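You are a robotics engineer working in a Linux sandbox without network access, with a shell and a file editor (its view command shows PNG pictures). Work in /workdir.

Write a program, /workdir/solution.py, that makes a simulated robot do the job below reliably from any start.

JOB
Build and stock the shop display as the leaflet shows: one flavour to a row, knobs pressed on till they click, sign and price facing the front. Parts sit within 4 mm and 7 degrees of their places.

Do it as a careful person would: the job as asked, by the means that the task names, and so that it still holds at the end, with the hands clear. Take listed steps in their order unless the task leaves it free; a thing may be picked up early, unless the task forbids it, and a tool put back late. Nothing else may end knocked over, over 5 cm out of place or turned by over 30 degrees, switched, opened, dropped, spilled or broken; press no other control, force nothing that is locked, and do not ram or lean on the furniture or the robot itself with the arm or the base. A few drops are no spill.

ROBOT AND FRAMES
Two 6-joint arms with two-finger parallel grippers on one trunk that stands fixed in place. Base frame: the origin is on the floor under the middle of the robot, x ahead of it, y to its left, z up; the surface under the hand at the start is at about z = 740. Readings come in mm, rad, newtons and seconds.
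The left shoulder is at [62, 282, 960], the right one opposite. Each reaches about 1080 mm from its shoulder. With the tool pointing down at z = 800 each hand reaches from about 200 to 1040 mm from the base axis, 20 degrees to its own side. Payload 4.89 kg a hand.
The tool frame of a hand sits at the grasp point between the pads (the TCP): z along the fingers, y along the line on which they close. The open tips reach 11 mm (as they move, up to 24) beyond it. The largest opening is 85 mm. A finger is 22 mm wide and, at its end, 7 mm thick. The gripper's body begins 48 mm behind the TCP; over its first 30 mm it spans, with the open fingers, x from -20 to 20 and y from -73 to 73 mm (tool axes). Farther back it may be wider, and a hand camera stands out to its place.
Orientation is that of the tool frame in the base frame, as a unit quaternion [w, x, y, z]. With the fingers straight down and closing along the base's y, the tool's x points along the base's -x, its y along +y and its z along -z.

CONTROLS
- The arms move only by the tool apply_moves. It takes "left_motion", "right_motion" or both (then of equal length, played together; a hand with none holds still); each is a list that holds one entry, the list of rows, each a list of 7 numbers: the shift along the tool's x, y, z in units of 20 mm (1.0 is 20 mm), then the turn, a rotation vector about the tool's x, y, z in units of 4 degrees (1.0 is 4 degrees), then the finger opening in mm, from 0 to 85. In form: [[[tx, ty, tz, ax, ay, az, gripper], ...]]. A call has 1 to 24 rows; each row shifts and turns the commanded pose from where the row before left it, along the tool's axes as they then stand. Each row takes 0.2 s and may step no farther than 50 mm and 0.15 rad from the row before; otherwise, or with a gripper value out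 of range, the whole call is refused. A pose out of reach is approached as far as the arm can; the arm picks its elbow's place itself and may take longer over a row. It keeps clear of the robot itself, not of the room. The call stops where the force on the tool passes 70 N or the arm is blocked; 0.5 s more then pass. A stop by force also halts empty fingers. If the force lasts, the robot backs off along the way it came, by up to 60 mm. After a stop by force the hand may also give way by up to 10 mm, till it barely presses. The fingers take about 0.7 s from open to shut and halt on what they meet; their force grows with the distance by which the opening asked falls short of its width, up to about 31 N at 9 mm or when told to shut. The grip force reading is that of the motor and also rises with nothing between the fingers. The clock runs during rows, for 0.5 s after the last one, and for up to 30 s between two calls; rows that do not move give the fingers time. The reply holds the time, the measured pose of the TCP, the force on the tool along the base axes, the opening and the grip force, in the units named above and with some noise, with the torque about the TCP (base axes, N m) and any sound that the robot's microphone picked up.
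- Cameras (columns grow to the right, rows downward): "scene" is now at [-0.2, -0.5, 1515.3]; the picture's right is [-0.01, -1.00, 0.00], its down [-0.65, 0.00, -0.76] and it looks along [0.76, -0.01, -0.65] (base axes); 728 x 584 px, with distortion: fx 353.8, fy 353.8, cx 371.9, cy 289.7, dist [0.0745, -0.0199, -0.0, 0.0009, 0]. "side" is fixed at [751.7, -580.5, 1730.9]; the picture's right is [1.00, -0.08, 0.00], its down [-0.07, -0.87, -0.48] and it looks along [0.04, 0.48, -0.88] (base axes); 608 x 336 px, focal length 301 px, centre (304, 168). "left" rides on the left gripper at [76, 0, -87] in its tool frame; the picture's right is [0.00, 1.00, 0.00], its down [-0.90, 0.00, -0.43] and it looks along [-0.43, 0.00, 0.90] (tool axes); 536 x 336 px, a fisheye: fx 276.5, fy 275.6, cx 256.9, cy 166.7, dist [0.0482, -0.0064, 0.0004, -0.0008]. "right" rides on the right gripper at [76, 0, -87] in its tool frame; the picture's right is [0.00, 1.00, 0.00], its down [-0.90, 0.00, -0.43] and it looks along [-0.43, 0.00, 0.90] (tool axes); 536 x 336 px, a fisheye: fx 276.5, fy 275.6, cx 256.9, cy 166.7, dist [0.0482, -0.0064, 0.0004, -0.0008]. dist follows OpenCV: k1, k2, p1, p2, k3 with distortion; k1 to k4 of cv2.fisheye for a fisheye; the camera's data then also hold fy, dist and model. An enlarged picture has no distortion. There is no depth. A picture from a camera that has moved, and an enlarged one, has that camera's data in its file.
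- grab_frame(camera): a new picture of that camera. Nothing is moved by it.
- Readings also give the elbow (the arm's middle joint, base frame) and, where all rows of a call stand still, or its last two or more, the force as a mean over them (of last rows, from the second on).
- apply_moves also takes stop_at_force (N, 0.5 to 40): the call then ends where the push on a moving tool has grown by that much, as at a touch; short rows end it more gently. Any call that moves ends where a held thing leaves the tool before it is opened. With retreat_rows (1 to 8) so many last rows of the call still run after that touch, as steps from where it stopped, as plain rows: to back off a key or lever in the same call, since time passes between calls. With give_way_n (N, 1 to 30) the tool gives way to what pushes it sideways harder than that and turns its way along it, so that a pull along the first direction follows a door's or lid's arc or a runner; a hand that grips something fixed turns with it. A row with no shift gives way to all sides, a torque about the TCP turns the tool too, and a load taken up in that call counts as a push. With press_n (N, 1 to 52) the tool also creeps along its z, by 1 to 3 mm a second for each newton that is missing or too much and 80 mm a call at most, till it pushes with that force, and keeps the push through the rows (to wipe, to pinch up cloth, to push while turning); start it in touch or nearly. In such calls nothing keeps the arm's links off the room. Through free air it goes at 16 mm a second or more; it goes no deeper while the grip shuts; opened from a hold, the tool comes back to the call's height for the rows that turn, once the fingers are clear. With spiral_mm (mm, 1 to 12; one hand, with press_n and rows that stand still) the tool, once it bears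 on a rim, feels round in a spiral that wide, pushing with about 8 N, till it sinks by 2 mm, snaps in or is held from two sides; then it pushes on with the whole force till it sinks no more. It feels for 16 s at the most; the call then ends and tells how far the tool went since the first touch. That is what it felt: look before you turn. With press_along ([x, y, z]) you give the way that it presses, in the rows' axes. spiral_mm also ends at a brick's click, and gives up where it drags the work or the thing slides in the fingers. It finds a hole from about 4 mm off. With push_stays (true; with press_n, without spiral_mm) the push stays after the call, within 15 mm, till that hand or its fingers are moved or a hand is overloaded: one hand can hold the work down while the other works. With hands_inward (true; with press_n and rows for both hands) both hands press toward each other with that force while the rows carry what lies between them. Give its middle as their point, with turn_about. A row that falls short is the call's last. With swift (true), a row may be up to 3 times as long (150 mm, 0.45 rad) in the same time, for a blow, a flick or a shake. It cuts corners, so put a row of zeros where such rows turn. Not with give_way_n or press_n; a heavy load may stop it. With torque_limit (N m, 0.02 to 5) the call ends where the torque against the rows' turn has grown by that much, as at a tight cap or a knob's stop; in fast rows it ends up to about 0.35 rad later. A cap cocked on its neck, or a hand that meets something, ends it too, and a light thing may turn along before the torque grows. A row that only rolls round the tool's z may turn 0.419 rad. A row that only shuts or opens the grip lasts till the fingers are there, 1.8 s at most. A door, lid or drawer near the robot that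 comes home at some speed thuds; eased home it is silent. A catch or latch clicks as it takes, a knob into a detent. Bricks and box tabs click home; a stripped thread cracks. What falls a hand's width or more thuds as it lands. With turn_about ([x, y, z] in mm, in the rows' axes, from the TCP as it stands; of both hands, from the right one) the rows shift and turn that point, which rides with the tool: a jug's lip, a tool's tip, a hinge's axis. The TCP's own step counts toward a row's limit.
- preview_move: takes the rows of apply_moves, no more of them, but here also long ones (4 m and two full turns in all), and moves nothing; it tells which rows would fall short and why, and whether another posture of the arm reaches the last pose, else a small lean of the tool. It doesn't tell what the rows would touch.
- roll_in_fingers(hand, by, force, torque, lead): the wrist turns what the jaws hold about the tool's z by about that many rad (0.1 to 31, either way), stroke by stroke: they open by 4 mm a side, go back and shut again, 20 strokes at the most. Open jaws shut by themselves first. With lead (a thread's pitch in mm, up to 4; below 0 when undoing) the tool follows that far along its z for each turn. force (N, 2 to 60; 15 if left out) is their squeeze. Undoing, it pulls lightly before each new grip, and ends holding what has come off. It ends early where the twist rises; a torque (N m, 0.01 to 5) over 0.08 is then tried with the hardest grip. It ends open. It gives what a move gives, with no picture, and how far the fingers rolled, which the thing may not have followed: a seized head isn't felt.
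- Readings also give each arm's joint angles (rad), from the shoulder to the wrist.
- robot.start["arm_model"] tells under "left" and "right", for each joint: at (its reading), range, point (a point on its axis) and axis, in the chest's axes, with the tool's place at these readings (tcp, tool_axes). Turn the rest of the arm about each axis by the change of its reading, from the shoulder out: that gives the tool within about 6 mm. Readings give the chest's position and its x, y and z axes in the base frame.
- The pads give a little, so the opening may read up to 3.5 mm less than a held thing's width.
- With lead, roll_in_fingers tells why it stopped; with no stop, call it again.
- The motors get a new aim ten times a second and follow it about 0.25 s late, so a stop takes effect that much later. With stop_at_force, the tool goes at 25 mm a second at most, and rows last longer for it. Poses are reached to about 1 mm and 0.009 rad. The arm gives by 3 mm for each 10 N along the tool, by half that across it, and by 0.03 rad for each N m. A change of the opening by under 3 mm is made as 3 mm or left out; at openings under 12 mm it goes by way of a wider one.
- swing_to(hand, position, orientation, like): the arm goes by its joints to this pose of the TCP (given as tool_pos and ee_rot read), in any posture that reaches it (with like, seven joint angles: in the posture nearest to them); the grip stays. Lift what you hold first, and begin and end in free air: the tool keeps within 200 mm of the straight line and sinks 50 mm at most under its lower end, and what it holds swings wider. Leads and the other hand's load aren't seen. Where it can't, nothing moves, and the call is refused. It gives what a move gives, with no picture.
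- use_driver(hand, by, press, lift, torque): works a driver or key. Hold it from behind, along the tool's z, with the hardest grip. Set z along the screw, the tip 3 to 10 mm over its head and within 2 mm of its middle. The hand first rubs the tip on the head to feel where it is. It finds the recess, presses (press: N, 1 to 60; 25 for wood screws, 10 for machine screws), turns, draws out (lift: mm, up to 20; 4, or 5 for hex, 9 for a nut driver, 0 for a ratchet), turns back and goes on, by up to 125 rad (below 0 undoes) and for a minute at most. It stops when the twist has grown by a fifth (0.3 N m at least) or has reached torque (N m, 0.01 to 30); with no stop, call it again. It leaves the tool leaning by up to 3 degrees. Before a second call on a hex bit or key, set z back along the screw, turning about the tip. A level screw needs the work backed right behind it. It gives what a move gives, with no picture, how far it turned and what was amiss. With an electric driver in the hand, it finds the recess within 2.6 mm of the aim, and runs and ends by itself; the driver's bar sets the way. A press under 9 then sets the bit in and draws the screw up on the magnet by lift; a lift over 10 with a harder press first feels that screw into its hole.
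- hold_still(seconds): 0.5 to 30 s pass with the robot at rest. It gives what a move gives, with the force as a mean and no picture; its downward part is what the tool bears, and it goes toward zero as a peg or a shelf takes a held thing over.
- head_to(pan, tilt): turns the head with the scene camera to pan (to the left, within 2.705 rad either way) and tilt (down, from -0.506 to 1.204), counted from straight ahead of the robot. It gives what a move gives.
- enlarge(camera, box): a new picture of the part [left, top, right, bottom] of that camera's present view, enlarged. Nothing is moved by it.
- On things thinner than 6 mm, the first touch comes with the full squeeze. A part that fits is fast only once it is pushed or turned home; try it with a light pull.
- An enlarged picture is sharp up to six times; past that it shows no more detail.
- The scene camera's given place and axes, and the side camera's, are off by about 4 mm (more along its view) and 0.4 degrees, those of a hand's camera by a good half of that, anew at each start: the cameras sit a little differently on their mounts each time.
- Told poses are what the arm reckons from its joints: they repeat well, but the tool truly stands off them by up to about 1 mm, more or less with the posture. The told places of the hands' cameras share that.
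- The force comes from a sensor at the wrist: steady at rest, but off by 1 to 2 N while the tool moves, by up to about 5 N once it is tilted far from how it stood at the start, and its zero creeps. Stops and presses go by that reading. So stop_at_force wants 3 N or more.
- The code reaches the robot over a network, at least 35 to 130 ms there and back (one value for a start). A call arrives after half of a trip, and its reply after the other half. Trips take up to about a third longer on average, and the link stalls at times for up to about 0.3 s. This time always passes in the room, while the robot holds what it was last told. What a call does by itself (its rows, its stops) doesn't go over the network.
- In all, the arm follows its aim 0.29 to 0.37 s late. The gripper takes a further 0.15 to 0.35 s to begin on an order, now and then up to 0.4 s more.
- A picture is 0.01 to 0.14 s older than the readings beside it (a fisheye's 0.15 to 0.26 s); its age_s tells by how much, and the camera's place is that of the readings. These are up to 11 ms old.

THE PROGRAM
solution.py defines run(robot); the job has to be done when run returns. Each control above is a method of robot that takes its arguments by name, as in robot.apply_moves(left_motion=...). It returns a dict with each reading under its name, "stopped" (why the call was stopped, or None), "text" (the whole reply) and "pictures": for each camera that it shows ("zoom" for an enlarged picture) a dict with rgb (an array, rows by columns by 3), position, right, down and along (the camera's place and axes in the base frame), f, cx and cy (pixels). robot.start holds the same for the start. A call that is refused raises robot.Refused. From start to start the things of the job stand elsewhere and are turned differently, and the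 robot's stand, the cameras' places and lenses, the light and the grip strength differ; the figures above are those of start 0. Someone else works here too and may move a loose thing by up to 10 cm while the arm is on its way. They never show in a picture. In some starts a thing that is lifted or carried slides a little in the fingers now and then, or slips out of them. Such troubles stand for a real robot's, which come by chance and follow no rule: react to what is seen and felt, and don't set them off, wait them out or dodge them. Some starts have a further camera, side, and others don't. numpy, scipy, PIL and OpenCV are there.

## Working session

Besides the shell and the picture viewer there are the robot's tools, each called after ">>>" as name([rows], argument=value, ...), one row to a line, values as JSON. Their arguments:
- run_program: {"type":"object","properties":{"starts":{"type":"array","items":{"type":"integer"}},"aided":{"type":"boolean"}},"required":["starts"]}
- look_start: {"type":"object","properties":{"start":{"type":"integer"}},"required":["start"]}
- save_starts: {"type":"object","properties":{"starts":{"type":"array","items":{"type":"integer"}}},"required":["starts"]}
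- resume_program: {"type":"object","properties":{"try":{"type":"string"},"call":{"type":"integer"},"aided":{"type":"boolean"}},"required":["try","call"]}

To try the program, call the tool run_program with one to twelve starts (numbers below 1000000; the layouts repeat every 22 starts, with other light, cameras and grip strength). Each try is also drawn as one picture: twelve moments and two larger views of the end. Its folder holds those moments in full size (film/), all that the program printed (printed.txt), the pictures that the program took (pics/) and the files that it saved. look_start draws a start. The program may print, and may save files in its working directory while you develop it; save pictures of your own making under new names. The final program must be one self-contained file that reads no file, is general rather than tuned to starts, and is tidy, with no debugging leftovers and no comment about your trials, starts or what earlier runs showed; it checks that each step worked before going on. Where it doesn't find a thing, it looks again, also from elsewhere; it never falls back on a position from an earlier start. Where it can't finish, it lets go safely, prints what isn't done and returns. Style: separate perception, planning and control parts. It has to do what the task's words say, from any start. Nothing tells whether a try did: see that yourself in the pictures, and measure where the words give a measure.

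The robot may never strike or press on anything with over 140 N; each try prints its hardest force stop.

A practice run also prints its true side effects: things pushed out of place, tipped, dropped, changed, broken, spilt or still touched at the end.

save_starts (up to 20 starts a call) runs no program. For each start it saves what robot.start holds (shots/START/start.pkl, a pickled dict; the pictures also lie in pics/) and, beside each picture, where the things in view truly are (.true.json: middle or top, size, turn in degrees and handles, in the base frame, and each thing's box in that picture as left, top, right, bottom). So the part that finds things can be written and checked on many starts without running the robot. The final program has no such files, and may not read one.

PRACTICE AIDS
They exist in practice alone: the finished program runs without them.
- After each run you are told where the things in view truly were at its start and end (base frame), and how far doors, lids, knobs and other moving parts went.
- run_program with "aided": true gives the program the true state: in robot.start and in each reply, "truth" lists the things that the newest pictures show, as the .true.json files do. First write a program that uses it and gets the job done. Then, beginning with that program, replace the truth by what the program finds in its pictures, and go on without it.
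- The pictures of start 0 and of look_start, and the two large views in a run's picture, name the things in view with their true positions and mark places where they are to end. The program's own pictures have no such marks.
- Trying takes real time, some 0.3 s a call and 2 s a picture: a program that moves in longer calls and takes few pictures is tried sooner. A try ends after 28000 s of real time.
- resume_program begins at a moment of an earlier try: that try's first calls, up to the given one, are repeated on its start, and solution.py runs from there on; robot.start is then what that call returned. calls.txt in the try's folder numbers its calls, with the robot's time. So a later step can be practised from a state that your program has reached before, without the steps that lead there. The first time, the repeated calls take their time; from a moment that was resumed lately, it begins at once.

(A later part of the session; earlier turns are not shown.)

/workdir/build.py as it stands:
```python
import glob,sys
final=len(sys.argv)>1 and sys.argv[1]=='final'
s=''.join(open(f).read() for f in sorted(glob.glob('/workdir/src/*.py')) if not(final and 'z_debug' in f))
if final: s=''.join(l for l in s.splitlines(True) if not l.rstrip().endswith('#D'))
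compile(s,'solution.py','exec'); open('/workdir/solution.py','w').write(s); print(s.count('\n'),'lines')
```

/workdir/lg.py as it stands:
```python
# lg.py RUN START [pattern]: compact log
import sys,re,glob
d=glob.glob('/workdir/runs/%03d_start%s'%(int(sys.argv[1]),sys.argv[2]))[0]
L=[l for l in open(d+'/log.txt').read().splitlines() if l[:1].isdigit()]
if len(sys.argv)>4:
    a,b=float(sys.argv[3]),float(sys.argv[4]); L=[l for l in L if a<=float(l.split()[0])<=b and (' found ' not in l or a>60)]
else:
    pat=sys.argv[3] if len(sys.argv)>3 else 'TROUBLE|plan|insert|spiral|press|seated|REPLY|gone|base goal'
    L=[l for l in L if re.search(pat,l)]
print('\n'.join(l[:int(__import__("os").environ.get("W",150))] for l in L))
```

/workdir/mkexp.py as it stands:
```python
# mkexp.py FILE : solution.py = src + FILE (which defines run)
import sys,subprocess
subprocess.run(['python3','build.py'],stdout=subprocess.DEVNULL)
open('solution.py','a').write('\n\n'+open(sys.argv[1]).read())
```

>>> run_program(starts=[342,343,344,345,346,347,348,349,350,351,352,353], aided=false)

```text
start 342: the program ran to its end; ended at 1027 s after 540 calls; force stops 0; side effects: none; picture: runs/042_start342/film.png
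truly, at the start (base frame, mm): display base middle [839.0, -1.0, 756.0], turned -88.0 degrees; short post middle [1083.0, -229.0, 764.0], turned -124.0 degrees; short post middle [884.0, -444.0, 764.0], turned -84.0 degrees; display shelf middle [646.0, -346.0, 746.0], turned -89.0 degrees; tall post middle [894.0, -375.0, 781.0], turned -132.0 degrees; tall post middle [933.0, -560.0, 781.0], turned -36.0 degrees; display shelf middle [805.0, -407.0, 746.0], turned -93.0 degrees; header sign middle [946.0, -359.0, 797.0], turned -91.0 degrees; price block middle [662.0, -49.0, 756.0], turned 132.0 degrees; spiral cracker tub middle [733.0, 308.0, 766.0], turned -151.0 degrees; spiral cracker tub middle [879.0, 282.0, 766.0], turned 97.0 degrees; spiral cracker tub middle [646.0, 304.0, 766.0], turned 158.0 degrees; macaroni tub middle [985.0, 314.0, 766.0], turned -41.0 degrees; macaroni tub middle [949.0, 190.0, 766.0], turned -89.0 degrees; macaroni tub middle [711.0, 451.0, 766.0], turned -61.0 degrees; cheese stick tub middle [803.0, 198.0, 766.0], turned -93.0 degrees
truly, at the end (base frame, mm): display base middle [743.0, -32.0, 756.0], turned -89.0 degrees; short post middle [761.0, -149.0, 784.0], turned 109.0 degrees; short post middle [756.0, 87.0, 784.0], turned -43.0 degrees; display shelf middle [759.0, -31.0, 792.0], turned 91.0 degrees; tall post middle [821.0, 88.0, 801.0], turned -91.0 degrees; tall post middle [827.0, -148.0, 801.0], turned 26.0 degrees; display shelf middle [825.0, -30.0, 826.0], turned 91.0 degrees; header sign middle [824.0, -31.0, 889.0], turned -89.0 degrees; price block middle [646.0, -34.0, 768.0], turned -89.0 degrees; spiral cracker tub middle [691.0, -33.0, 778.0], turned 170.0 degrees; spiral cracker tub middle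 [690.0, 35.0, 778.0], turned 58.0 degrees; spiral cracker tub middle [693.0, -101.0, 778.0], turned 149.0 degrees; macaroni tub middle [758.0, -32.0, 816.0], turned -11.0 degrees; macaroni tub middle [760.0, -100.0, 816.0], turned -98.0 degrees; macaroni tub middle [758.0, 38.0, 816.0], turned -39.0 degrees; cheese stick tub middle [826.0, -98.0, 850.0], turned -111.0 degrees
The display is built and stocked.

start 343: the program ran to its end; ended at 1029 s after 511 calls; force stops 0; side effects: none; picture: runs/042_start343/film.png
truly, at the start (base frame, mm): display base middle [838.0, -14.0, 756.0], turned -92.0 degrees; short post middle [865.0, -218.0, 764.0], turned 170.0 degrees; short post middle [851.0, -521.0, 764.0], turned 160.0 degrees; display shelf middle [693.0, -310.0, 746.0], turned -89.0 degrees; tall post middle [998.0, -90.0, 781.0], turned 9.0 degrees; tall post middle [1042.0, -305.0, 781.0], turned 145.0 degrees; display shelf middle [776.0, -333.0, 746.0], turned -90.0 degrees; header sign middle [932.0, -303.0, 797.0], turned -93.0 degrees; price block middle [771.0, 212.0, 756.0], turned 166.0 degrees; spiral cracker tub middle [871.0, 309.0, 766.0], turned -130.0 degrees; spiral cracker tub middle [722.0, 324.0, 766.0], turned 133.0 degrees; spiral cracker tub middle [970.0, 188.0, 766.0], turned -27.0 degrees; macaroni tub middle [958.0, 349.0, 766.0], turned -84.0 degrees; macaroni tub middle [702.0, 503.0, 766.0], turned -89.0 degrees; macaroni tub middle [732.0, 408.0, 766.0], turned 92.0 degrees; cheese stick tub middle [791.0, 477.0, 766.0], turned 91.0 degrees
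truly, at the end (base frame, mm): display base middle [739.0, -14.0, 756.0], turned -92.0 degrees; short post middle [759.0, 103.0, 784.0], turned -159.0 degrees; short post middle [749.0, -133.0, 784.0], turned -172.0 degrees; display shelf middle [754.0, -16.0, 792.0], turned 88.0 degrees; tall post middle [825.0, 101.0, 801.0], turned 15.0 degrees; tall post middle [815.0, -135.0, 801.0], turned -108.0 degrees; display shelf middle [821.0, -17.0, 826.0], turned 88.0 degrees; header sign middle [820.0, -17.0, 889.0], turned -92.0 degrees; price block middle [642.0, -11.0, 768.0], turned -92.0 degrees; spiral cracker tub middle [690.0, 56.0, 778.0], turned -163.0 degrees; spiral cracker tub middle [688.0, -12.0, 778.0], turned 160.0 degrees; spiral cracker tub middle [684.0, -79.0, 778.0], turned -29.0 degrees; macaroni tub middle [750.0, -83.0, 816.0], turned -97.0 degrees; macaroni tub middle [756.0, 52.0, 816.0], turned -140.0 degrees; macaroni tub middle [754.0, -16.0, 816.0], turned 38.0 degrees; cheese stick tub middle [823.0, 51.0, 850.0], turned 29.0 degrees
The display is built and stocked.

start 344: the program ran to its end; ended at 1333 s after 670 calls; force stops 0; side effects: none; picture: runs/042_start344/film.png
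truly, at the start (base frame, mm): display base middle [849.0, -69.0, 756.0], turned -90.0 degrees; short post middle [866.0, -269.0, 764.0], turned 120.0 degrees; short post middle [1007.0, -493.0, 764.0], turned -37.0 degrees; display shelf middle [662.0, -385.0, 746.0], turned -82.0 degrees; tall post middle [1020.0, -362.0, 781.0], turned 136.0 degrees; tall post middle [1038.0, -302.0, 781.0], turned -109.0 degrees; display shelf middle [767.0, -390.0, 746.0], turned -95.0 degrees; header sign middle [956.0, -361.0, 797.0], turned -91.0 degrees; price block middle [665.0, 12.0, 756.0], turned 135.0 degrees; spiral cracker tub middle [871.0, 235.0, 766.0], turned 172.0 degrees; spiral cracker tub middle [778.0, 321.0, 766.0], turned 81.0 degrees; spiral cracker tub middle [748.0, 178.0, 766.0], turned 152.0 degrees; macaroni tub middle [774.0, 425.0, 766.0], turned 172.0 degrees; macaroni tub middle [646.0, 334.0, 766.0], turned 122.0 degrees; macaroni tub middle [973.0, 125.0, 766.0], turned -88.0 degrees; cheese stick tub middle [891.0, 129.0, 766.0], turned 139.0 degrees
truly, at the end (base frame, mm): display base middle [778.0, -84.0, 756.0], turned -91.0 degrees; short post middle [795.0, 34.0, 784.0], turned -176.0 degrees; short post middle [792.0, -202.0, 784.0], turned -19.0 degrees; display shelf middle [860.0, -85.0, 826.0], turned 89.0 degrees; tall post middle [861.0, 33.0, 801.0], turned -154.0 degrees; tall post middle [858.0, -203.0, 801.0], turned -110.0 degrees; display shelf middle [794.0, -84.0, 792.0], turned 89.0 degrees; header sign middle [860.0, -84.0, 889.0], turned -90.0 degrees; price block middle [682.0, -82.0, 768.0], turned -90.0 degrees; spiral cracker tub middle [727.0, -83.0, 778.0], turned -158.0 degrees; spiral cracker tub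 middle [728.0, -16.0, 778.0], turned 41.0 degrees; spiral cracker tub middle [726.0, -151.0, 778.0], turned 157.0 degrees; macaroni tub middle [795.0, -16.0, 816.0], turned 131.0 degrees; macaroni tub middle [794.0, -84.0, 816.0], turned 151.0 degrees; macaroni tub middle [793.0, -151.0, 816.0], turned -89.0 degrees; cheese stick tub middle [858.0, -153.0, 850.0], turned 128.0 degrees
The display is built and stocked.

start 345: the program ran to its end; ended at 1095 s after 562 calls; force stops 0; side effects: none; picture: runs/042_start345/film.png
truly, at the start (base frame, mm): display base middle [871.0, -4.0, 756.0], turned -88.0 degrees; short post middle [982.0, -334.0, 764.0], turned -172.0 degrees; short post middle [989.0, -269.0, 764.0], turned 158.0 degrees; display shelf middle [678.0, -344.0, 746.0], turned -93.0 degrees; tall post middle [850.0, -195.0, 781.0], turned -174.0 degrees; tall post middle [860.0, -481.0, 781.0], turned -53.0 degrees; display shelf middle [782.0, -299.0, 746.0], turned -90.0 degrees; header sign middle [937.0, -325.0, 797.0], turned -90.0 degrees; price block middle [692.0, 28.0, 756.0], turned 157.0 degrees; spiral cracker tub middle [867.0, 530.0, 766.0], turned 166.0 degrees; spiral cracker tub middle [655.0, 109.0, 766.0], turned 105.0 degrees; spiral cracker tub middle [952.0, 271.0, 766.0], turned 59.0 degrees; macaroni tub middle [952.0, 443.0, 766.0], turned -40.0 degrees; macaroni tub middle [770.0, 247.0, 766.0], turned -163.0 degrees; macaroni tub middle [755.0, 483.0, 766.0], turned 145.0 degrees; cheese stick tub middle [857.0, 421.0, 766.0], turned 77.0 degrees
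truly, at the end (base frame, mm): display base middle [729.0, -4.0, 756.0], turned -90.0 degrees; short post middle [745.0, -122.0, 784.0], turned -160.0 degrees; short post middle [743.0, 114.0, 784.0], turned -150.0 degrees; display shelf middle [810.0, -3.0, 826.0], turned 90.0 degrees; tall post middle [809.0, 115.0, 801.0], turned -165.0 degrees; tall post middle [810.0, -121.0, 801.0], turned -33.0 degrees; display shelf middle [744.0, -4.0, 792.0], turned 91.0 degrees; header sign middle [810.0, -4.0, 889.0], turned -90.0 degrees; price block middle [632.0, -5.0, 768.0], turned -90.0 degrees; spiral cracker tub middle [677.0, 64.0, 778.0], turned 117.0 degrees; spiral cracker tub middle [678.0, -72.0, 778.0], turned 115.0 degrees; spiral cracker tub middle [677.0, -4.0, 778.0], turned 90.0 degrees; macaroni tub middle [744.0, 64.0, 816.0], turned -20.0 degrees; macaroni tub middle [744.0, -71.0, 816.0], turned -177.0 degrees; macaroni tub middle [744.0, -4.0, 816.0], turned 88.0 degrees; cheese stick tub middle [810.0, -3.0, 850.0], turned 18.0 degrees
The display is built and stocked.

start 346: the program ran to its end; ended at 1021 s after 533 calls; force stops 0; side effects: none; picture: runs/042_start346/film.png
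truly, at the start (base frame, mm): display base middle [861.0, -41.0, 756.0], turned -91.0 degrees; short post middle [709.0, -154.0, 764.0], turned 163.0 degrees; short post middle [1054.0, -282.0, 764.0], turned 50.0 degrees; display shelf middle [683.0, -343.0, 746.0], turned -91.0 degrees; tall post middle [886.0, -390.0, 781.0], turned -47.0 degrees; tall post middle [879.0, -462.0, 781.0], turned 106.0 degrees; display shelf middle [789.0, -397.0, 746.0], turned -101.0 degrees; header sign middle [954.0, -331.0, 797.0], turned -99.0 degrees; price block middle [627.0, 58.0, 756.0], turned -113.0 degrees; spiral cracker tub middle [808.0, 266.0, 766.0], turned -16.0 degrees; spiral cracker tub middle [1039.0, 376.0, 766.0], turned 164.0 degrees; spiral cracker tub middle [954.0, 240.0, 766.0], turned 35.0 degrees; macaroni tub middle [906.0, 365.0, 766.0], turned 112.0 degrees; macaroni tub middle [718.0, 257.0, 766.0], turned -83.0 degrees; macaroni tub middle [730.0, 151.0, 766.0], turned 64.0 degrees; cheese stick tub middle [830.0, 152.0, 766.0], turned 48.0 degrees
truly, at the end (base frame, mm): display base middle [772.0, -57.0, 756.0], turned -91.0 degrees; short post middle [789.0, 60.0, 784.0], turned -176.0 degrees; short post middle [786.0, -176.0, 784.0], turned 49.0 degrees; display shelf middle [787.0, -58.0, 792.0], turned 89.0 degrees; tall post middle [855.0, 59.0, 801.0], turned -18.0 degrees; tall post middle [852.0, -176.0, 801.0], turned 126.0 degrees; display shelf middle [854.0, -58.0, 826.0], turned -91.0 degrees; header sign middle [853.0, -59.0, 889.0], turned -91.0 degrees; price block middle [675.0, -57.0, 768.0], turned -91.0 degrees; spiral cracker tub middle [721.0, -125.0, 778.0], turned -27.0 degrees; spiral cracker tub middle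 [721.0, 11.0, 778.0], turned 133.0 degrees; spiral cracker tub middle [721.0, -57.0, 778.0], turned 75.0 degrees; macaroni tub middle [787.0, 9.0, 816.0], turned 111.0 degrees; macaroni tub middle [786.0, -58.0, 816.0], turned -123.0 degrees; macaroni tub middle [786.0, -126.0, 816.0], turned 64.0 degrees; cheese stick tub middle [853.0, -126.0, 850.0], turned 7.0 degrees
The display is built and stocked.

start 347: the program ran to its end; ended at 1145 s after 573 calls; force stops 0; side effects: none; picture: runs/042_start347/film.png
truly, at the start (base frame, mm): display base middle [827.0, 0.0, 756.0], turned -94.0 degrees; short post middle [603.0, -280.0, 764.0], turned -115.0 degrees; short post middle [903.0, -527.0, 764.0], turned -21.0 degrees; display shelf middle [671.0, -293.0, 746.0], turned -91.0 degrees; tall post middle [1080.0, -223.0, 781.0], turned -13.0 degrees; tall post middle [814.0, -228.0, 781.0], turned 30.0 degrees; display shelf middle [797.0, -414.0, 746.0], turned 78.0 degrees; header sign middle [943.0, -294.0, 797.0], turned -94.0 degrees; price block middle [649.0, 47.0, 756.0], turned -153.0 degrees; spiral cracker tub middle [814.0, 337.0, 766.0], turned -118.0 degrees; spiral cracker tub middle [926.0, 522.0, 766.0], turned -40.0 degrees; spiral cracker tub middle [683.0, 252.0, 766.0], turned -27.0 degrees; macaroni tub middle [671.0, 493.0, 766.0], turned -109.0 degrees; macaroni tub middle [778.0, 213.0, 766.0], turned -101.0 degrees; macaroni tub middle [635.0, 162.0, 766.0], turned 3.0 degrees; cheese stick tub middle [1063.0, 320.0, 766.0], turned 23.0 degrees
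truly, at the end (base frame, mm): display base middle [734.0, -4.0, 756.0], turned -94.0 degrees; short post middle [757.0, 113.0, 784.0], turned -90.0 degrees; short post middle [742.0, -122.0, 784.0], turned 15.0 degrees; display shelf middle [749.0, -4.0, 792.0], turned -93.0 degrees; tall post middle [807.0, -126.0, 801.0], turned -47.0 degrees; tall post middle [822.0, 109.0, 801.0], turned 57.0 degrees; display shelf middle [816.0, -9.0, 826.0], turned 86.0 degrees; header sign middle [815.0, -9.0, 889.0], turned -94.0 degrees; price block middle [637.0, 3.0, 768.0], turned -94.0 degrees; spiral cracker tub middle [682.0, 0.0, 778.0], turned -93.0 degrees; spiral cracker tub middle [687.0, 68.0, 778.0], turned -34.0 degrees; spiral cracker tub middle [678.0, -68.0, 778.0], turned -40.0 degrees; macaroni tub middle [753.0, 64.0, 816.0], turned -161.0 degrees; macaroni tub middle [745.0, -71.0, 816.0], turned -105.0 degrees; macaroni tub middle [750.0, -4.0, 816.0], turned -31.0 degrees; cheese stick tub middle [820.0, 60.0, 850.0], turned -40.0 degrees
The display is built and stocked.

start 348: the program ran to its end; ended at 1031 s after 558 calls; force stops 0; side effects: none; picture: runs/042_start348/film.png
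truly, at the start (base frame, mm): display base middle [870.0, -118.0, 756.0], turned -90.0 degrees; short post middle [1006.0, -389.0, 764.0], turned 140.0 degrees; short post middle [887.0, -414.0, 764.0], turned -29.0 degrees; display shelf middle [667.0, -448.0, 746.0], turned -83.0 degrees; tall post middle [720.0, -187.0, 781.0], turned -15.0 degrees; tall post middle [854.0, -297.0, 781.0], turned 1.0 degrees; display shelf middle [761.0, -450.0, 746.0], turned -89.0 degrees; header sign middle [950.0, -405.0, 797.0], turned -90.0 degrees; price block middle [756.0, 80.0, 756.0], turned -23.0 degrees; spiral cracker tub middle [1035.0, 193.0, 766.0], turned -178.0 degrees; spiral cracker tub middle [698.0, 390.0, 766.0], turned 16.0 degrees; spiral cracker tub middle [703.0, 188.0, 766.0], turned 168.0 degrees; macaroni tub middle [912.0, 356.0, 766.0], turned 45.0 degrees; macaroni tub middle [839.0, 192.0, 766.0], turned -25.0 degrees; macaroni tub middle [781.0, 278.0, 766.0], turned 13.0 degrees; cheese stick tub middle [948.0, 82.0, 766.0], turned -98.0 degrees
truly, at the end (base frame, mm): display base middle [743.0, -102.0, 756.0], turned -90.0 degrees; short post middle [757.0, -220.0, 784.0], turned 159.0 degrees; short post middle [758.0, 16.0, 784.0], turned -39.0 degrees; display shelf middle [824.0, -102.0, 826.0], turned 90.0 degrees; tall post middle [823.0, -220.0, 801.0], turned 15.0 degrees; tall post middle [824.0, 16.0, 801.0], turned 1.0 degrees; display shelf middle [757.0, -102.0, 792.0], turned 90.0 degrees; header sign middle [823.0, -102.0, 889.0], turned -90.0 degrees; price block middle [645.0, -101.0, 768.0], turned -90.0 degrees; spiral cracker tub middle [690.0, -101.0, 778.0], turned 152.0 degrees; spiral cracker tub middle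 [692.0, -34.0, 778.0], turned 37.0 degrees; spiral cracker tub middle [691.0, -170.0, 778.0], turned 168.0 degrees; macaroni tub middle [757.0, -35.0, 816.0], turned 14.0 degrees; macaroni tub middle [757.0, -170.0, 816.0], turned -35.0 degrees; macaroni tub middle [757.0, -102.0, 816.0], turned -17.0 degrees; cheese stick tub middle [823.0, -170.0, 850.0], turned -117.0 degrees
The display is built and stocked.

start 349: the program ran to its end; ended at 1137 s after 591 calls; force stops 0; side effects: none; picture: runs/042_start349/film.png
truly, at the start (base frame, mm): display base middle [842.0, -148.0, 756.0], turned -84.0 degrees; short post middle [1021.0, -493.0, 764.0], turned -157.0 degrees; short post middle [891.0, -588.0, 764.0], turned 92.0 degrees; display shelf middle [675.0, -471.0, 746.0], turned -101.0 degrees; tall post middle [894.0, -389.0, 781.0], turned -14.0 degrees; tall post middle [1083.0, -510.0, 781.0], turned -103.0 degrees; display shelf middle [792.0, -572.0, 746.0], turned 91.0 degrees; header sign middle [952.0, -443.0, 797.0], turned -90.0 degrees; price block middle [810.0, 200.0, 756.0], turned 63.0 degrees; spiral cracker tub middle [895.0, 163.0, 766.0], turned 127.0 degrees; spiral cracker tub middle [750.0, 90.0, 766.0], turned -71.0 degrees; spiral cracker tub middle [657.0, -87.0, 766.0], turned 114.0 degrees; macaroni tub middle [718.0, 312.0, 766.0], turned -64.0 degrees; macaroni tub middle [700.0, 225.0, 766.0], turned 6.0 degrees; macaroni tub middle [863.0, 375.0, 766.0], turned 163.0 degrees; cheese stick tub middle [983.0, 89.0, 766.0], turned 120.0 degrees
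truly, at the end (base frame, mm): display base middle [752.0, -89.0, 756.0], turned -84.0 degrees; short post middle [779.0, -205.0, 784.0], turned -171.0 degrees; short post middle [756.0, 30.0, 784.0], turned 168.0 degrees; display shelf middle [767.0, -88.0, 792.0], turned 95.0 degrees; tall post middle [821.0, 37.0, 801.0], turned 22.0 degrees; tall post middle [845.0, -198.0, 801.0], turned 17.0 degrees; display shelf middle [834.0, -81.0, 826.0], turned -84.0 degrees; header sign middle [833.0, -80.0, 889.0], turned -84.0 degrees; price block middle [655.0, -98.0, 768.0], turned -84.0 degrees; spiral cracker tub middle [694.0, -26.0, 778.0], turned 112.0 degrees; spiral cracker tub middle [701.0, -94.0, 778.0], turned -126.0 degrees; spiral cracker tub middle [708.0, -161.0, 778.0], turned 157.0 degrees; macaroni tub middle [767.0, -88.0, 816.0], turned -99.0 degrees; macaroni tub middle [773.0, -155.0, 816.0], turned 1.0 degrees; macaroni tub middle [761.0, -21.0, 816.0], turned 128.0 degrees; cheese stick tub middle [840.0, -148.0, 850.0], turned 106.0 degrees
The display is built and stocked.

start 350: the program ran to its end; ended at 1170 s after 609 calls; force stops 0; side effects: none; picture: runs/042_start350/film.png
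truly, at the start (base frame, mm): display base middle [848.0, -76.0, 756.0], turned -97.0 degrees; short post middle [856.0, -275.0, 764.0], turned 58.0 degrees; short post middle [992.0, -389.0, 764.0], turned 53.0 degrees; display shelf middle [659.0, -436.0, 746.0], turned -101.0 degrees; tall post middle [1049.0, -366.0, 781.0], turned 82.0 degrees; tall post middle [770.0, -283.0, 781.0], turned 81.0 degrees; display shelf middle [836.0, -484.0, 746.0], turned 83.0 degrees; header sign middle [926.0, -444.0, 797.0], turned -93.0 degrees; price block middle [654.0, -19.0, 756.0], turned 63.0 degrees; spiral cracker tub middle [853.0, 118.0, 766.0], turned -14.0 degrees; spiral cracker tub middle [738.0, 119.0, 766.0], turned 98.0 degrees; spiral cracker tub middle [794.0, 229.0, 766.0], turned 106.0 degrees; macaroni tub middle [660.0, 394.0, 766.0], turned -55.0 degrees; macaroni tub middle [715.0, 296.0, 766.0], turned -72.0 degrees; macaroni tub middle [774.0, 417.0, 766.0], turned -118.0 degrees; cheese stick tub middle [989.0, 252.0, 766.0], turned 46.0 degrees
truly, at the end (base frame, mm): display base middle [761.0, -72.0, 756.0], turned -96.0 degrees; short post middle [788.0, 44.0, 784.0], turned 94.0 degrees; short post middle [764.0, -191.0, 784.0], turned 46.0 degrees; display shelf middle [775.0, -74.0, 792.0], turned 84.0 degrees; tall post middle [829.0, -198.0, 801.0], turned 126.0 degrees; tall post middle [854.0, 37.0, 801.0], turned 105.0 degrees; display shelf middle [842.0, -80.0, 826.0], turned -96.0 degrees; header sign middle [841.0, -81.0, 889.0], turned -96.0 degrees; price block middle [665.0, -62.0, 768.0], turned -96.0 degrees; spiral cracker tub middle [710.0, -67.0, 778.0], turned 60.0 degrees; spiral cracker tub middle [702.0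, -134.0, 778.0], turned 92.0 degrees; spiral cracker tub middle [717.0, 1.0, 778.0], turned 69.0 degrees; macaroni tub middle [775.0, -73.0, 816.0], turned -109.0 degrees; macaroni tub middle [768.0, -141.0, 816.0], turned -88.0 degrees; macaroni tub middle [782.0, -5.0, 816.0], turned -174.0 degrees; cheese stick tub middle [849.0, -12.0, 850.0], turned -20.0 degrees
The display is built and stocked.

start 351: the program ran to its end; ended at 1019 s after 513 calls; force stops 0; side effects: none; picture: runs/042_start351/film.png
truly, at the start (base frame, mm): display base middle [863.0, -3.0, 756.0], turned -94.0 degrees; short post middle [859.0, -388.0, 764.0], turned 19.0 degrees; short post middle [976.0, -463.0, 764.0], turned -35.0 degrees; display shelf middle [674.0, -320.0, 746.0], turned -97.0 degrees; tall post middle [1068.0, -292.0, 781.0], turned 156.0 degrees; tall post middle [886.0, -214.0, 781.0], turned 100.0 degrees; display shelf middle [781.0, -322.0, 746.0], turned -89.0 degrees; header sign middle [949.0, -298.0, 797.0], turned -99.0 degrees; price block middle [677.0, 57.0, 756.0], turned -4.0 degrees; spiral cracker tub middle [846.0, 187.0, 766.0], turned 101.0 degrees; spiral cracker tub middle [907.0, 346.0, 766.0], turned 127.0 degrees; spiral cracker tub middle [761.0, 192.0, 766.0], turned -164.0 degrees; macaroni tub middle [1045.0, 387.0, 766.0], turned -40.0 degrees; macaroni tub middle [731.0, 503.0, 766.0], turned 100.0 degrees; macaroni tub middle [693.0, 386.0, 766.0], turned 1.0 degrees; cheese stick tub middle [812.0, 274.0, 766.0], turned -19.0 degrees
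truly, at the end (base frame, mm): display base middle [742.0, -33.0, 756.0], turned -93.0 degrees; short post middle [764.0, 84.0, 784.0], turned 54.0 degrees; short post middle [751.0, -152.0, 784.0], turned -17.0 degrees; display shelf middle [824.0, -37.0, 826.0], turned -93.0 degrees; tall post middle [817.0, -155.0, 801.0], turned 114.0 degrees; tall post middle [829.0, 81.0, 801.0], turned 118.0 degrees; display shelf middle [756.0, -34.0, 792.0], turned 87.0 degrees; header sign middle [823.0, -38.0, 889.0], turned -93.0 degrees; price block middle [645.0, -27.0, 768.0], turned -92.0 degrees; spiral cracker tub middle [690.0, -31.0, 778.0], turned 138.0 degrees; spiral cracker tub middle [694.0, 38.0, 778.0], turned 94.0 degrees; spiral cracker tub middle [687.0, -98.0, 778.0], turned -166.0 degrees; macaroni tub middle [756.0, -33.0, 816.0], turned -83.0 degrees; macaroni tub middle [760.0, 34.0, 816.0], turned 38.0 degrees; macaroni tub middle [753.0, -101.0, 816.0], turned -22.0 degrees; cheese stick tub middle [824.0, -37.0, 850.0], turned -72.0 degrees
The display is built and stocked.

start 352: the program ran to its end; ended at 1050 s after 549 calls; force stops 0; side effects: none; picture: runs/042_start352/film.png
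truly, at the start (base frame, mm): display base middle [860.0, -65.0, 756.0], turned -93.0 degrees; short post middle [609.0, -262.0, 764.0], turned -99.0 degrees; short post middle [1018.0, -171.0, 764.0], turned -148.0 degrees; display shelf middle [680.0, -355.0, 746.0], turned -89.0 degrees; tall post middle [869.0, -440.0, 781.0], turned 147.0 degrees; tall post middle [891.0, -366.0, 781.0], turned -108.0 degrees; display shelf middle [776.0, -361.0, 746.0], turned -86.0 degrees; header sign middle [947.0, -375.0, 797.0], turned -92.0 degrees; price block middle [669.0, -16.0, 756.0], turned 70.0 degrees; spiral cracker tub middle [888.0, 437.0, 766.0], turned 31.0 degrees; spiral cracker tub middle [613.0, 275.0, 766.0], turned 61.0 degrees; spiral cracker tub middle [831.0, 184.0, 766.0], turned 97.0 degrees; macaroni tub middle [792.0, 319.0, 766.0], turned -37.0 degrees; macaroni tub middle [713.0, 450.0, 766.0], turned 62.0 degrees; macaroni tub middle [970.0, 218.0, 766.0], turned -119.0 degrees; cheese stick tub middle [959.0, 129.0, 766.0], turned 70.0 degrees
truly, at the end (base frame, mm): display base middle [762.0, -67.0, 756.0], turned -93.0 degrees; short post middle [772.0, -185.0, 784.0], turned -86.0 degrees; short post middle [783.0, 51.0, 784.0], turned -132.0 degrees; display shelf middle [843.0, -70.0, 826.0], turned 87.0 degrees; tall post middle [837.0, -188.0, 801.0], turned 164.0 degrees; tall post middle [848.0, 48.0, 801.0], turned -70.0 degrees; display shelf middle [776.0, -68.0, 792.0], turned 87.0 degrees; header sign middle [842.0, -70.0, 889.0], turned -93.0 degrees; price block middle [665.0, -62.0, 768.0], turned -93.0 degrees; spiral cracker tub middle [714.0, 4.0, 778.0], turned 49.0 degrees; spiral cracker tub middle [710.0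, -64.0, 778.0], turned 49.0 degrees; spiral cracker tub middle [708.0, -132.0, 778.0], turned 94.0 degrees; macaroni tub middle [777.0, -67.0, 816.0], turned -70.0 degrees; macaroni tub middle [780.0, 0.0, 816.0], turned 19.0 degrees; macaroni tub middle [773.0, -136.0, 816.0], turned -142.0 degrees; cheese stick tub middle [839.0, -138.0, 850.0], turned 58.0 degrees
The display is built and stocked.

start 353: the program ran to its end; ended at 1002 s after 536 calls; force stops 0; side effects: none; picture: runs/042_start353/film.png
truly, at the start (base frame, mm): display base middle [825.0, -140.0, 756.0], turned -91.0 degrees; short post middle [1036.0, -349.0, 764.0], turned 151.0 degrees; short post middle [766.0, -686.0, 764.0], turned 56.0 degrees; display shelf middle [660.0, -562.0, 746.0], turned -87.0 degrees; tall post middle [840.0, -367.0, 781.0], turned 38.0 degrees; tall post middle [834.0, -427.0, 781.0], turned -142.0 degrees; display shelf middle [760.0, -461.0, 746.0], turned -87.0 degrees; header sign middle [956.0, -445.0, 797.0], turned -79.0 degrees; price block middle [628.0, 192.0, 756.0], turned 91.0 degrees; spiral cracker tub middle [956.0, 346.0, 766.0], turned 104.0 degrees; spiral cracker tub middle [714.0, 245.0, 766.0], turned -111.0 degrees; spiral cracker tub middle [900.0, 210.0, 766.0], turned 159.0 degrees; macaroni tub middle [995.0, -3.0, 766.0], turned 92.0 degrees; macaroni tub middle [737.0, 63.0, 766.0], turned -27.0 degrees; macaroni tub middle [657.0, -104.0, 766.0], turned -53.0 degrees; cheese stick tub middle [994.0, 257.0, 766.0], turned 72.0 degrees
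truly, at the end (base frame, mm): display base middle [765.0, -113.0, 756.0], turned -91.0 degrees; short post middle [783.0, 5.0, 784.0], turned -151.0 degrees; short post middle [777.0, -231.0, 784.0], turned 94.0 degrees; display shelf middle [846.0, -115.0, 826.0], turned 89.0 degrees; tall post middle [848.0, 3.0, 801.0], turned 96.0 degrees; tall post middle [842.0, -233.0, 801.0], turned -125.0 degrees; display shelf middle [779.0, -113.0, 792.0], turned 89.0 degrees; header sign middle [845.0, -115.0, 889.0], turned -91.0 degrees; price block middle [667.0, -111.0, 768.0], turned -91.0 degrees; spiral cracker tub middle [715.0, -44.0, 778.0], turned 73.0 degrees; spiral cracker tub middle [713.0, -180.0, 778.0], turned -114.0 degrees; spiral cracker tub middle [713.0, -112.0, 778.0], turned 137.0 degrees; macaroni tub middle [778.0, -112.0, 816.0], turned 80.0 degrees; macaroni tub middle [777.0, -180.0, 816.0], turned -29.0 degrees; macaroni tub middle [780.0, -44.0, 816.0], turned -45.0 degrees; cheese stick tub middle [846.0, -114.0, 850.0], turned 10.0 degrees
The display is built and stocked.
```

```bash
cd /workdir && cp final_v2.py solution.py && for s in $(seq 342 353); do echo "== $s"; grep -E "TROUBLE|CRASH|identified|adrift|spiral|push|plan tidy" runs/042_start$s/log.txt | cut -c1-150; done; python3 -m exp.ends 42 >/dev/null
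```

```text
== 342
68 identified price block up 1.00 [663.1 -49.4 756.0]
149 adrift [-3.0 -1.4 -1.4] [-0.3 -0.5 0.2]
179 adrift [2.0 1.1 2.0] [-0.2 0.2 -0.2]
479 adrift [1.7 -0.3 17.3] [-0.2 0.2 0.0]
533 spiral 1.46
540 adrift [1.7 -0.3 16.1] [-0.2 0.7 0.0]
598 adrift [-0.9 -1.0 -2.8] [-0.4 -0.2 -0.2]
660 adrift [-1.4 2.5 -1.0] [0.1 -0.0 -0.4]
== 343
74 identified price block up 1.00 [771.1 210.3 756.0]
158 adrift [-2.6 1.6 0.4] [0.1 0.1 -0.6]
517 spiral 0.32
524 adrift [3.2 -0.5 18.2] [0.3 0.8 -0.1]
566 adrift [3.5 0.0 16.5] [-0.0 0.6 0.0]
616 adrift [-2.7 0.2 -2.1] [0.2 -0.0 0.4]
== 344
75 identified tall post up 1.00 [1019.2 -362.6 781.5]
88 identified short post up 1.00 [1005.6 -493.3 764.5]
107 identified None [930.0 47.8 801.6]
139 identified price block up 1.00 [663.1 11.6 756.0]
162 identified tall post up 1.00 [1037.4 -301.8 781.5]
224 TROUBLE the price block slipped in the fingers 
248 identified price block up 1.00 [863.7 352.3 756.0]
268 adrift [-2.5 1.2 -1.2] [-0.1 0.3 0.1]
311 adrift [-2.8 0.4 -1.1] [-0.1 -0.1 0.1]
451 TROUBLE the short post slipped in the fingers 
476 identified short post up 1.00 [792.7 33.9 791.2]
476 plan tidy False short post left 1.25 [0.0 -0.0 1.0] [0.0 0.0 1.0] [808.9 117.0 740.0]
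771 adrift [0.6 -0.5 17.8] [-0.0 0.2 -0.1]
812 adrift [1.2 -0.4 15.9] [-0.2 0.4 0.0]
963 adrift [1.9 -3.3 1.0] [0.1 0.1 0.1]
1048 adrift [-1.2 0.1 -2.8] [-0.4 0.3 0.4]
1185 adrift [3.1 -1.6 -0.1] [-0.0 0.1 -0.3]
1260 adrift [-2.6 -1.6 -0.1] [0.4 0.1 -0.1]
== 345
74 identified price block up 1.00 [691.2 26.9 756.0]
297 adrift [-3.1 0.3 0.1] [-0.2 0.5 -0.3]
568 adrift [0.4 -0.6 15.0] [-0.2 0.3 0.0]
608 adrift [1.7 -0.4 14.3] [-0.0 0.1 -0.0]
636 adrift [1.2 -2.2 -3.0] [0.6 -0.0 0.1]
1017 adrift [-1.0 2.9 1.4] [-0.2 0.3 -0.3]
== 346
90 identified price block up 1.00 [628.4 57.1 756.0]
415 TROUBLE the shelf is not where it was 
417 TROUBLE the shelf is not where it was 
510 adrift [1.1 0.3 18.2] [-0.1 0.8 -0.0]
547 adrift [1.5 -0.2 15.9] [-0.2 0.6 -0.0]
676 adrift [1.2 -0.2 2.8] [-0.0 -0.1 -0.1]
723 adrift [-3.7 -1.2 -2.2] [0.3 0.5 -0.5]
== 347
76 identified price block up 1.00 [648.2 45.6 756.0]
124 adrift [3.1 2.5 -1.3] [-0.2 -0.0 -0.0]
274 adrift [3.6 2.7 -0.2] [0.3 -0.2 -0.2]
292 spiral 0.85
311 adrift [2.5 -0.5 1.8] [0.1 0.3 0.1]
568 adrift [2.9 0.3 17.8] [-0.2 0.9 0.3]
619 spiral 0.03
626 adrift [3.8 0.6 16.0] [-0.1 0.9 0.4]
661 adrift [-1.5 2.9 0.4] [-0.2 -0.0 -0.3]
852 adrift [-1.2 -0.0 3.1] [0.4 0.1 -0.1]
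1112 adrift [0.5 -2.1 2.3] [-0.0 0.2 0.3]
== 348
73 identified price block up 1.00 [756.7 81.1 756.0]
242 adrift [-0.1 1.1 -3.4] [0.5 -0.2 0.2]
541 adrift [1.1 -0.7 16.4] [-0.2 0.4 0.0]
574 spiral 2.00
582 adrift [2.4 -0.5 14.9] [-0.2 0.9 0.1]
859 adrift [2.9 1.9 1.1] [-0.1 0.5 -0.2]
== 349
74 identified short post up 1.00 [1020.9 -491.8 764.5]
90 identified price block up 1.00 [809.8 201.4 756.0]
430 adrift [-0.8 -2.9 0.1] [0.1 -0.3 0.3]
507 adrift [1.0 -0.0 16.6] [0.1 0.7 -0.0]
543 spiral 1.14
550 adrift [1.6 -0.4 16.0] [-0.1 0.6 -0.1]
742 adrift [-2.8 -1.8 0.0] [-0.1 0.3 -0.1]
763 adrift [0.9 -0.9 -2.8] [0.3 -0.1 0.2]
876 TROUBLE the right brown tub doesn't sit right 
876 plan tidy False brown tub right 1.19 [0.3 0.1 1.0] [0.0 0.0 1.0] [839.9 -372.1 740.0]
1060 adrift [-4.1 1.6 3.7] [0.3 0.1 0.3]
== 350
75 identified short post up 1.00 [992.5 -387.5 764.5]
85 identified price block up 1.00 [654.3 -17.6 756.0]
215 adrift [-0.3 1.1 3.2] [0.4 0.2 0.2]
321 TROUBLE the header sign slipped in the fingers 
345 identified header sign up 1.00 [926.4 -442.6 797.0]
503 TROUBLE the shelf slipped in the fingers 
527 identified shelf up 1.00 [838.2 -482.0 746.0]
642 spiral 1.19
650 adrift [1.1 0.5 15.9] [-0.1 0.8 0.0]
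685 spiral 1.44
692 adrift [1.0 -0.5 14.5] [0.0 0.1 0.0]
708 adrift [-0.5 0.0 -3.1] [-0.5 -0.2 -0.1]
1066 adrift [-0.8 2.7 1.1] [-0.1 0.2 -0.2]
== 351
74 identified price block up 1.00 [676.0 56.1 756.0]
497 adrift [1.7 -0.3 18.8] [-0.1 0.4 0.0]
510 adrift [1.7 -0.7 -2.4] [0.2 -0.3 0.3]
546 spiral 0.81
554 adrift [2.7 -0.7 16.3] [0.3 0.5 -0.0]
606 adrift [3.0 0.8 -0.9] [-0.1 0.0 0.3]
== 352
67 identified price block up 1.00 [669.2 -15.4 756.0]
487 adrift [1.6 -0.9 18.0] [0.2 0.6 -0.0]
538 spiral 1.07
546 adrift [1.6 -0.4 16.3] [0.3 0.7 -0.0]
669 adrift [-1.1 1.5 -2.5] [0.2 -0.4 -0.3]
== 353
71 identified price block up 1.00 [627.6 190.9 756.0]
216 adrift [2.5 -0.3 -1.7] [0.1 -0.3 0.1]
302 adrift [-1.7 1.3 -2.5] [0.0 -0.4 -0.2]
457 adrift [1.3 -0.1 15.7] [0.2 0.7 0.0]
497 spiral 1.44
504 adrift [1.7 0.5 15.1] [-0.1 0.4 0.1]
727 adrift [1.2 0.1 2.8] [-0.0 0.3 -0.1]
758 TROUBLE the brown tub has moved 
```

View /workdir/pics/m.png

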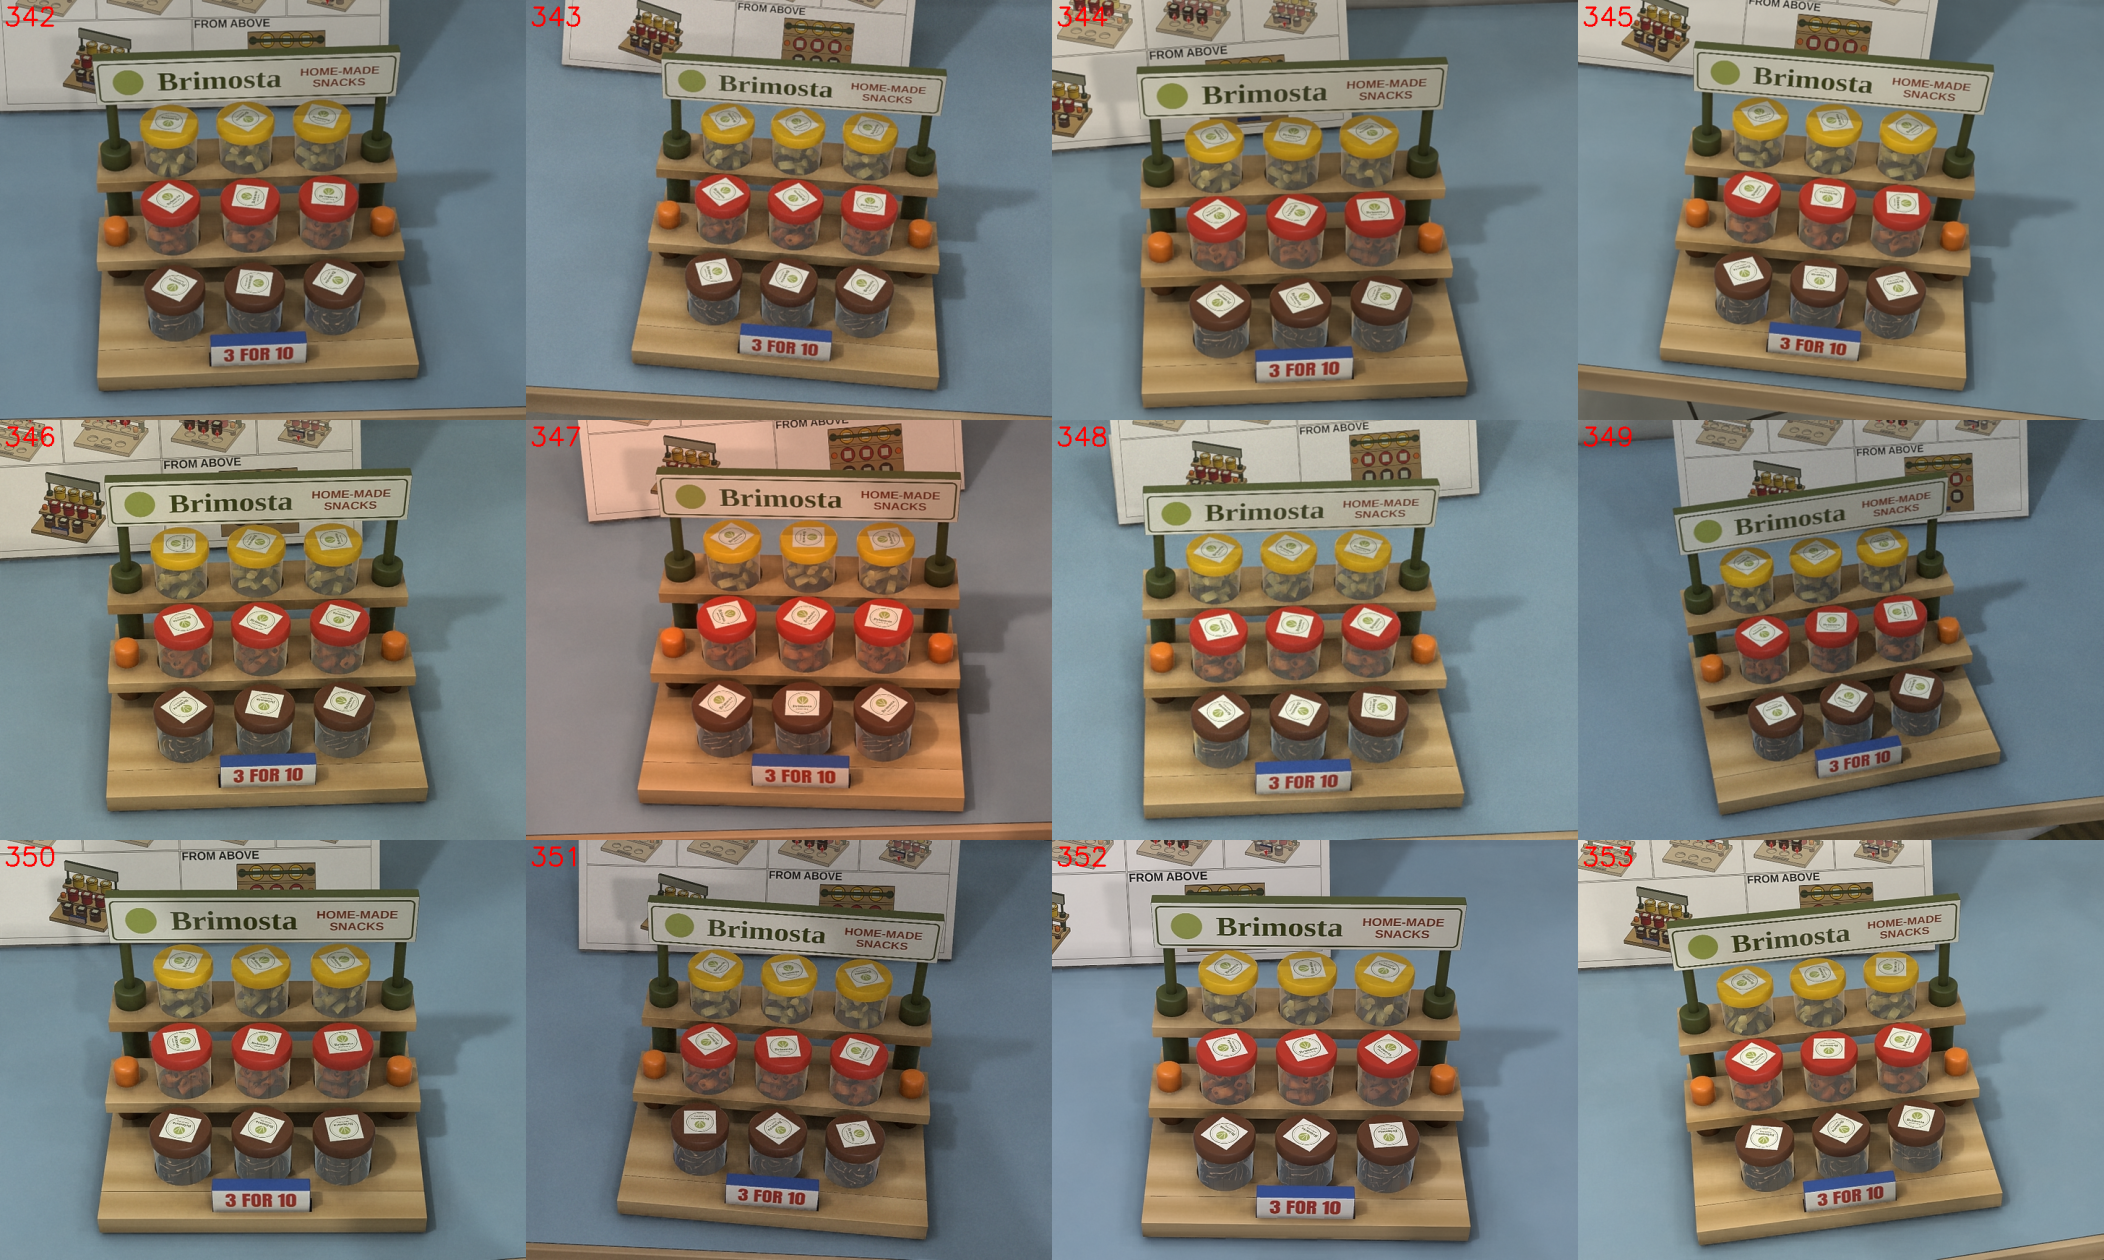

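```bash
cd /workdir && python3 lg.py 042 346 400 440 | cut -c1-170 | head -50; echo; python3 lg.py 042 349 845 880 | cut -c1-170 | head -70; awk '$2>858 && $2<872' runs/042_start349/moves.txt | cut -c1-200
```

```text
402 settle 3 [0.4 0.4 -0.0 -0.2 0.4 0.2]
406 insert middle shelf -0.01 [0.0 0.4 0.7]
410 pic 200 right
410 pic 201 scene
410 display [0.0 -0.2 0.0] 0.93 1209
410   fit shelf 0.97 609 [-0.3 0.5 0.2 0.0 0.0 0.1]
410 seated middle shelf 0.60 0.10 [-0.4 0.4 0.2]
410 plan top shelf True shelf right 1.72 [89.4 -0.0 -0.0]
415 pic 203 right
415   along shelf [117.3 12.1] 0.06 246 0.07 176
415 not seen shelf [791.1 -398.0] -0.38 0.79
415 found shelf [749.6 -362.7 740.0] 0.64 0.77
415 TROUBLE the shelf is not where it was 
415 plan top shelf True shelf right 1.67 [89.4 -0.0 -0.0]
417 pic 205 right
417   along shelf [-61.3 -1.1] 0.71 244 1.00 197
417 TROUBLE the shelf is not where it was 
425 pic 208 scene
425 pic 209 scene
425 pic 210 scene
425 plan top shelf True shelf right 1.85 [89.4 -0.0 8.0]
433 pic 213 right
433   along shelf [28.6 -0.7] 1.00 261 0.58 288
433 settle 0 [0.6 -0.4 -0.1]
437 pic 215 right
437   along shelf [26.9 -1.3] 0.99 189 0.62 184
438 settle 1 [0.2 0.2 -0.3]
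440 gripped shelf 58.00 [0.3 0.2 -0.3]

850 pic 441 right
850 display [0.4 -0.5 0.0] 0.96 352
850   fit brown tub 0.69 184 [0.3 1.1 -0.4 -0.1 -0.3 0.0]
850   fit brown tub 0.85 174 [1.4 1.1 -2.4 -0.2 -3.3 0.0]
850   fit brown tub 0.78 190 [0.5 1.3 -1.2 0.1 2.2 0.0]
850   fit brown tub 0.87 173 [2.0 1.1 -3.4 -0.6 -3.7 0.1]
850   fit brown tub 0.93 105 [4.3 1.2 -6.5 -0.2 -16.4 0.1]
850   fit brown tub 0.66 201 [-3.4 -0.4 5.0 1.1 9.7 -0.1]
853 pic 443 right
853 display [0.2 0.0 0.0] 0.98 248
853   fit brown tub 0.87 102 [0.3 -0.1 0.1 -0.0 -0.0 -0.0]
858 settle 0 [-0.3 0.0 0.2]
858 pic 446 right
858 display [0.4 0.0 0.0] 0.87 190
858   fit brown tub 0.91 102 [0.9 -0.0 0.2 -0.0 -0.1 -0.0]
858 settle 0 [-0.0 0.2 0.3]
860 insert right brown tub 1.06 [2.1 0.3 2.3]
864 pic 450 right
864 display [-0.3 -0.2 0.0] 0.88 366
864   fit brown tub 0.69 121 [0.4 2.8 0.0 -0.2 0.0 -0.0]
864   fit brown tub 0.94 173 [0.2 -9.3 1.4 -16.9 0.2 -0.2]
864   fit brown tub 0.88 187 [1.4 -9.0 3.0 -16.1 -1.3 0.1]
864   fit brown tub 0.69 194 [2.0 -8.5 4.9 -14.7 -1.9 0.1]
864   fit brown tub 0.91 173 [1.8 -8.6 2.5 -15.5 -1.8 0.0]
864   fit brown tub 0.92 157 [1.1 -9.3 1.7 -16.8 -1.1 -0.7]
864   fit brown tub 0.96 210 [1.9 -12.1 4.2 -20.3 -2.0 -0.2]
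871 pic 453 right
876 pic 455 right
876   lined up 0.89 1367
876   lined up 0.84 1240
876   fit brown tub 0.62 267 [0.5 2.8 0.9 -0.2 -0.0 -0.0]
876   fit brown tub 0.84 422 [1.8 -10.7 6.2 -18.0 -1.6 -0.3]
876   fit brown tub 0.63 385 [1.1 -3.2 5.8 -8.8 -0.7 0.2]
876   fit brown tub 0.64 377 [0.3 -2.9 5.7 -8.5 0.3 0.2]
876   fit brown tub 0.59 276 [0.3 4.1 5.8 0.4 0.3 0.0]
876   fit brown tub 0.57 283 [-0.5 9.0 6.6 6.3 1.3 -0.3]
876   fit brown tub 0.81 418 [1.2 -9.9 6.1 -16.9 -0.8 0.4]
876   fit brown tub 0.82 419 [1.6 -10.3 6.1 -17.4 -1.3 0.1]
876 seated right brown tub 5.53 18.08 [1.6 -10.4 6.2]
876 TROUBLE the right brown tub doesn't sit right 
876 seated right brown tub 5.53 18.08 [1.6 -10.4 6.2]
876 plan tidy False brown tub right 1.19 [0.3 0.1 1.0] [0.0 0.0 1.0] [839.9 -372.1 740.0]
#447 860.2 r [710.9 -161.1 811.7] [0.0 0.0 0.0] gap 51.6 F [2.1 0.3 2.3] T [-0.04, 0.14, 0.02] {'stop_at_force': 6.0} stopped in row 10 (right hand): the force on the tool changed by as much as 
#448 861.9 r [710.0 -160.9 811.8] [-0.9 0.2 0.1] gap 58.1 F [1.8 0.8 1.1] T [-0.07, 0.16, 0.03]   
#449 864.4 r [709.4 -160.8 876.5] [-1.5 0.3 -0.2] gap 58.1 F [1.4 0.8 0.4] T [-0.08, 0.14, 0.01]   
#451 869.0 r [709.2 -161.2 931.7] [-1.7 0.6 0.3] gap 58.1 F [0.5 0.5 0.1] T [-0.06, 0.07, -0.01]   
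#452 870.8 r [709.3 -161.1 930.9] [-1.6 0.7 -0.5] gap 85.2 F [0.2 0.6 0.3] T [-0.09, 0.01, 0.0]   
```

```bash
cd /workdir
python3 mkexp.py exp/faulty.py && tail -8 solution.py
```

```text
def run(robot):
    job = Job(Faulty(robot, dict(tub=0.16, post=0.25, knob=0.25, shelf=0.15, block=0.35, sign=0.25)))
    start_notes(job)
    job.work()
    job.finish()
run = _guarded(run)
```

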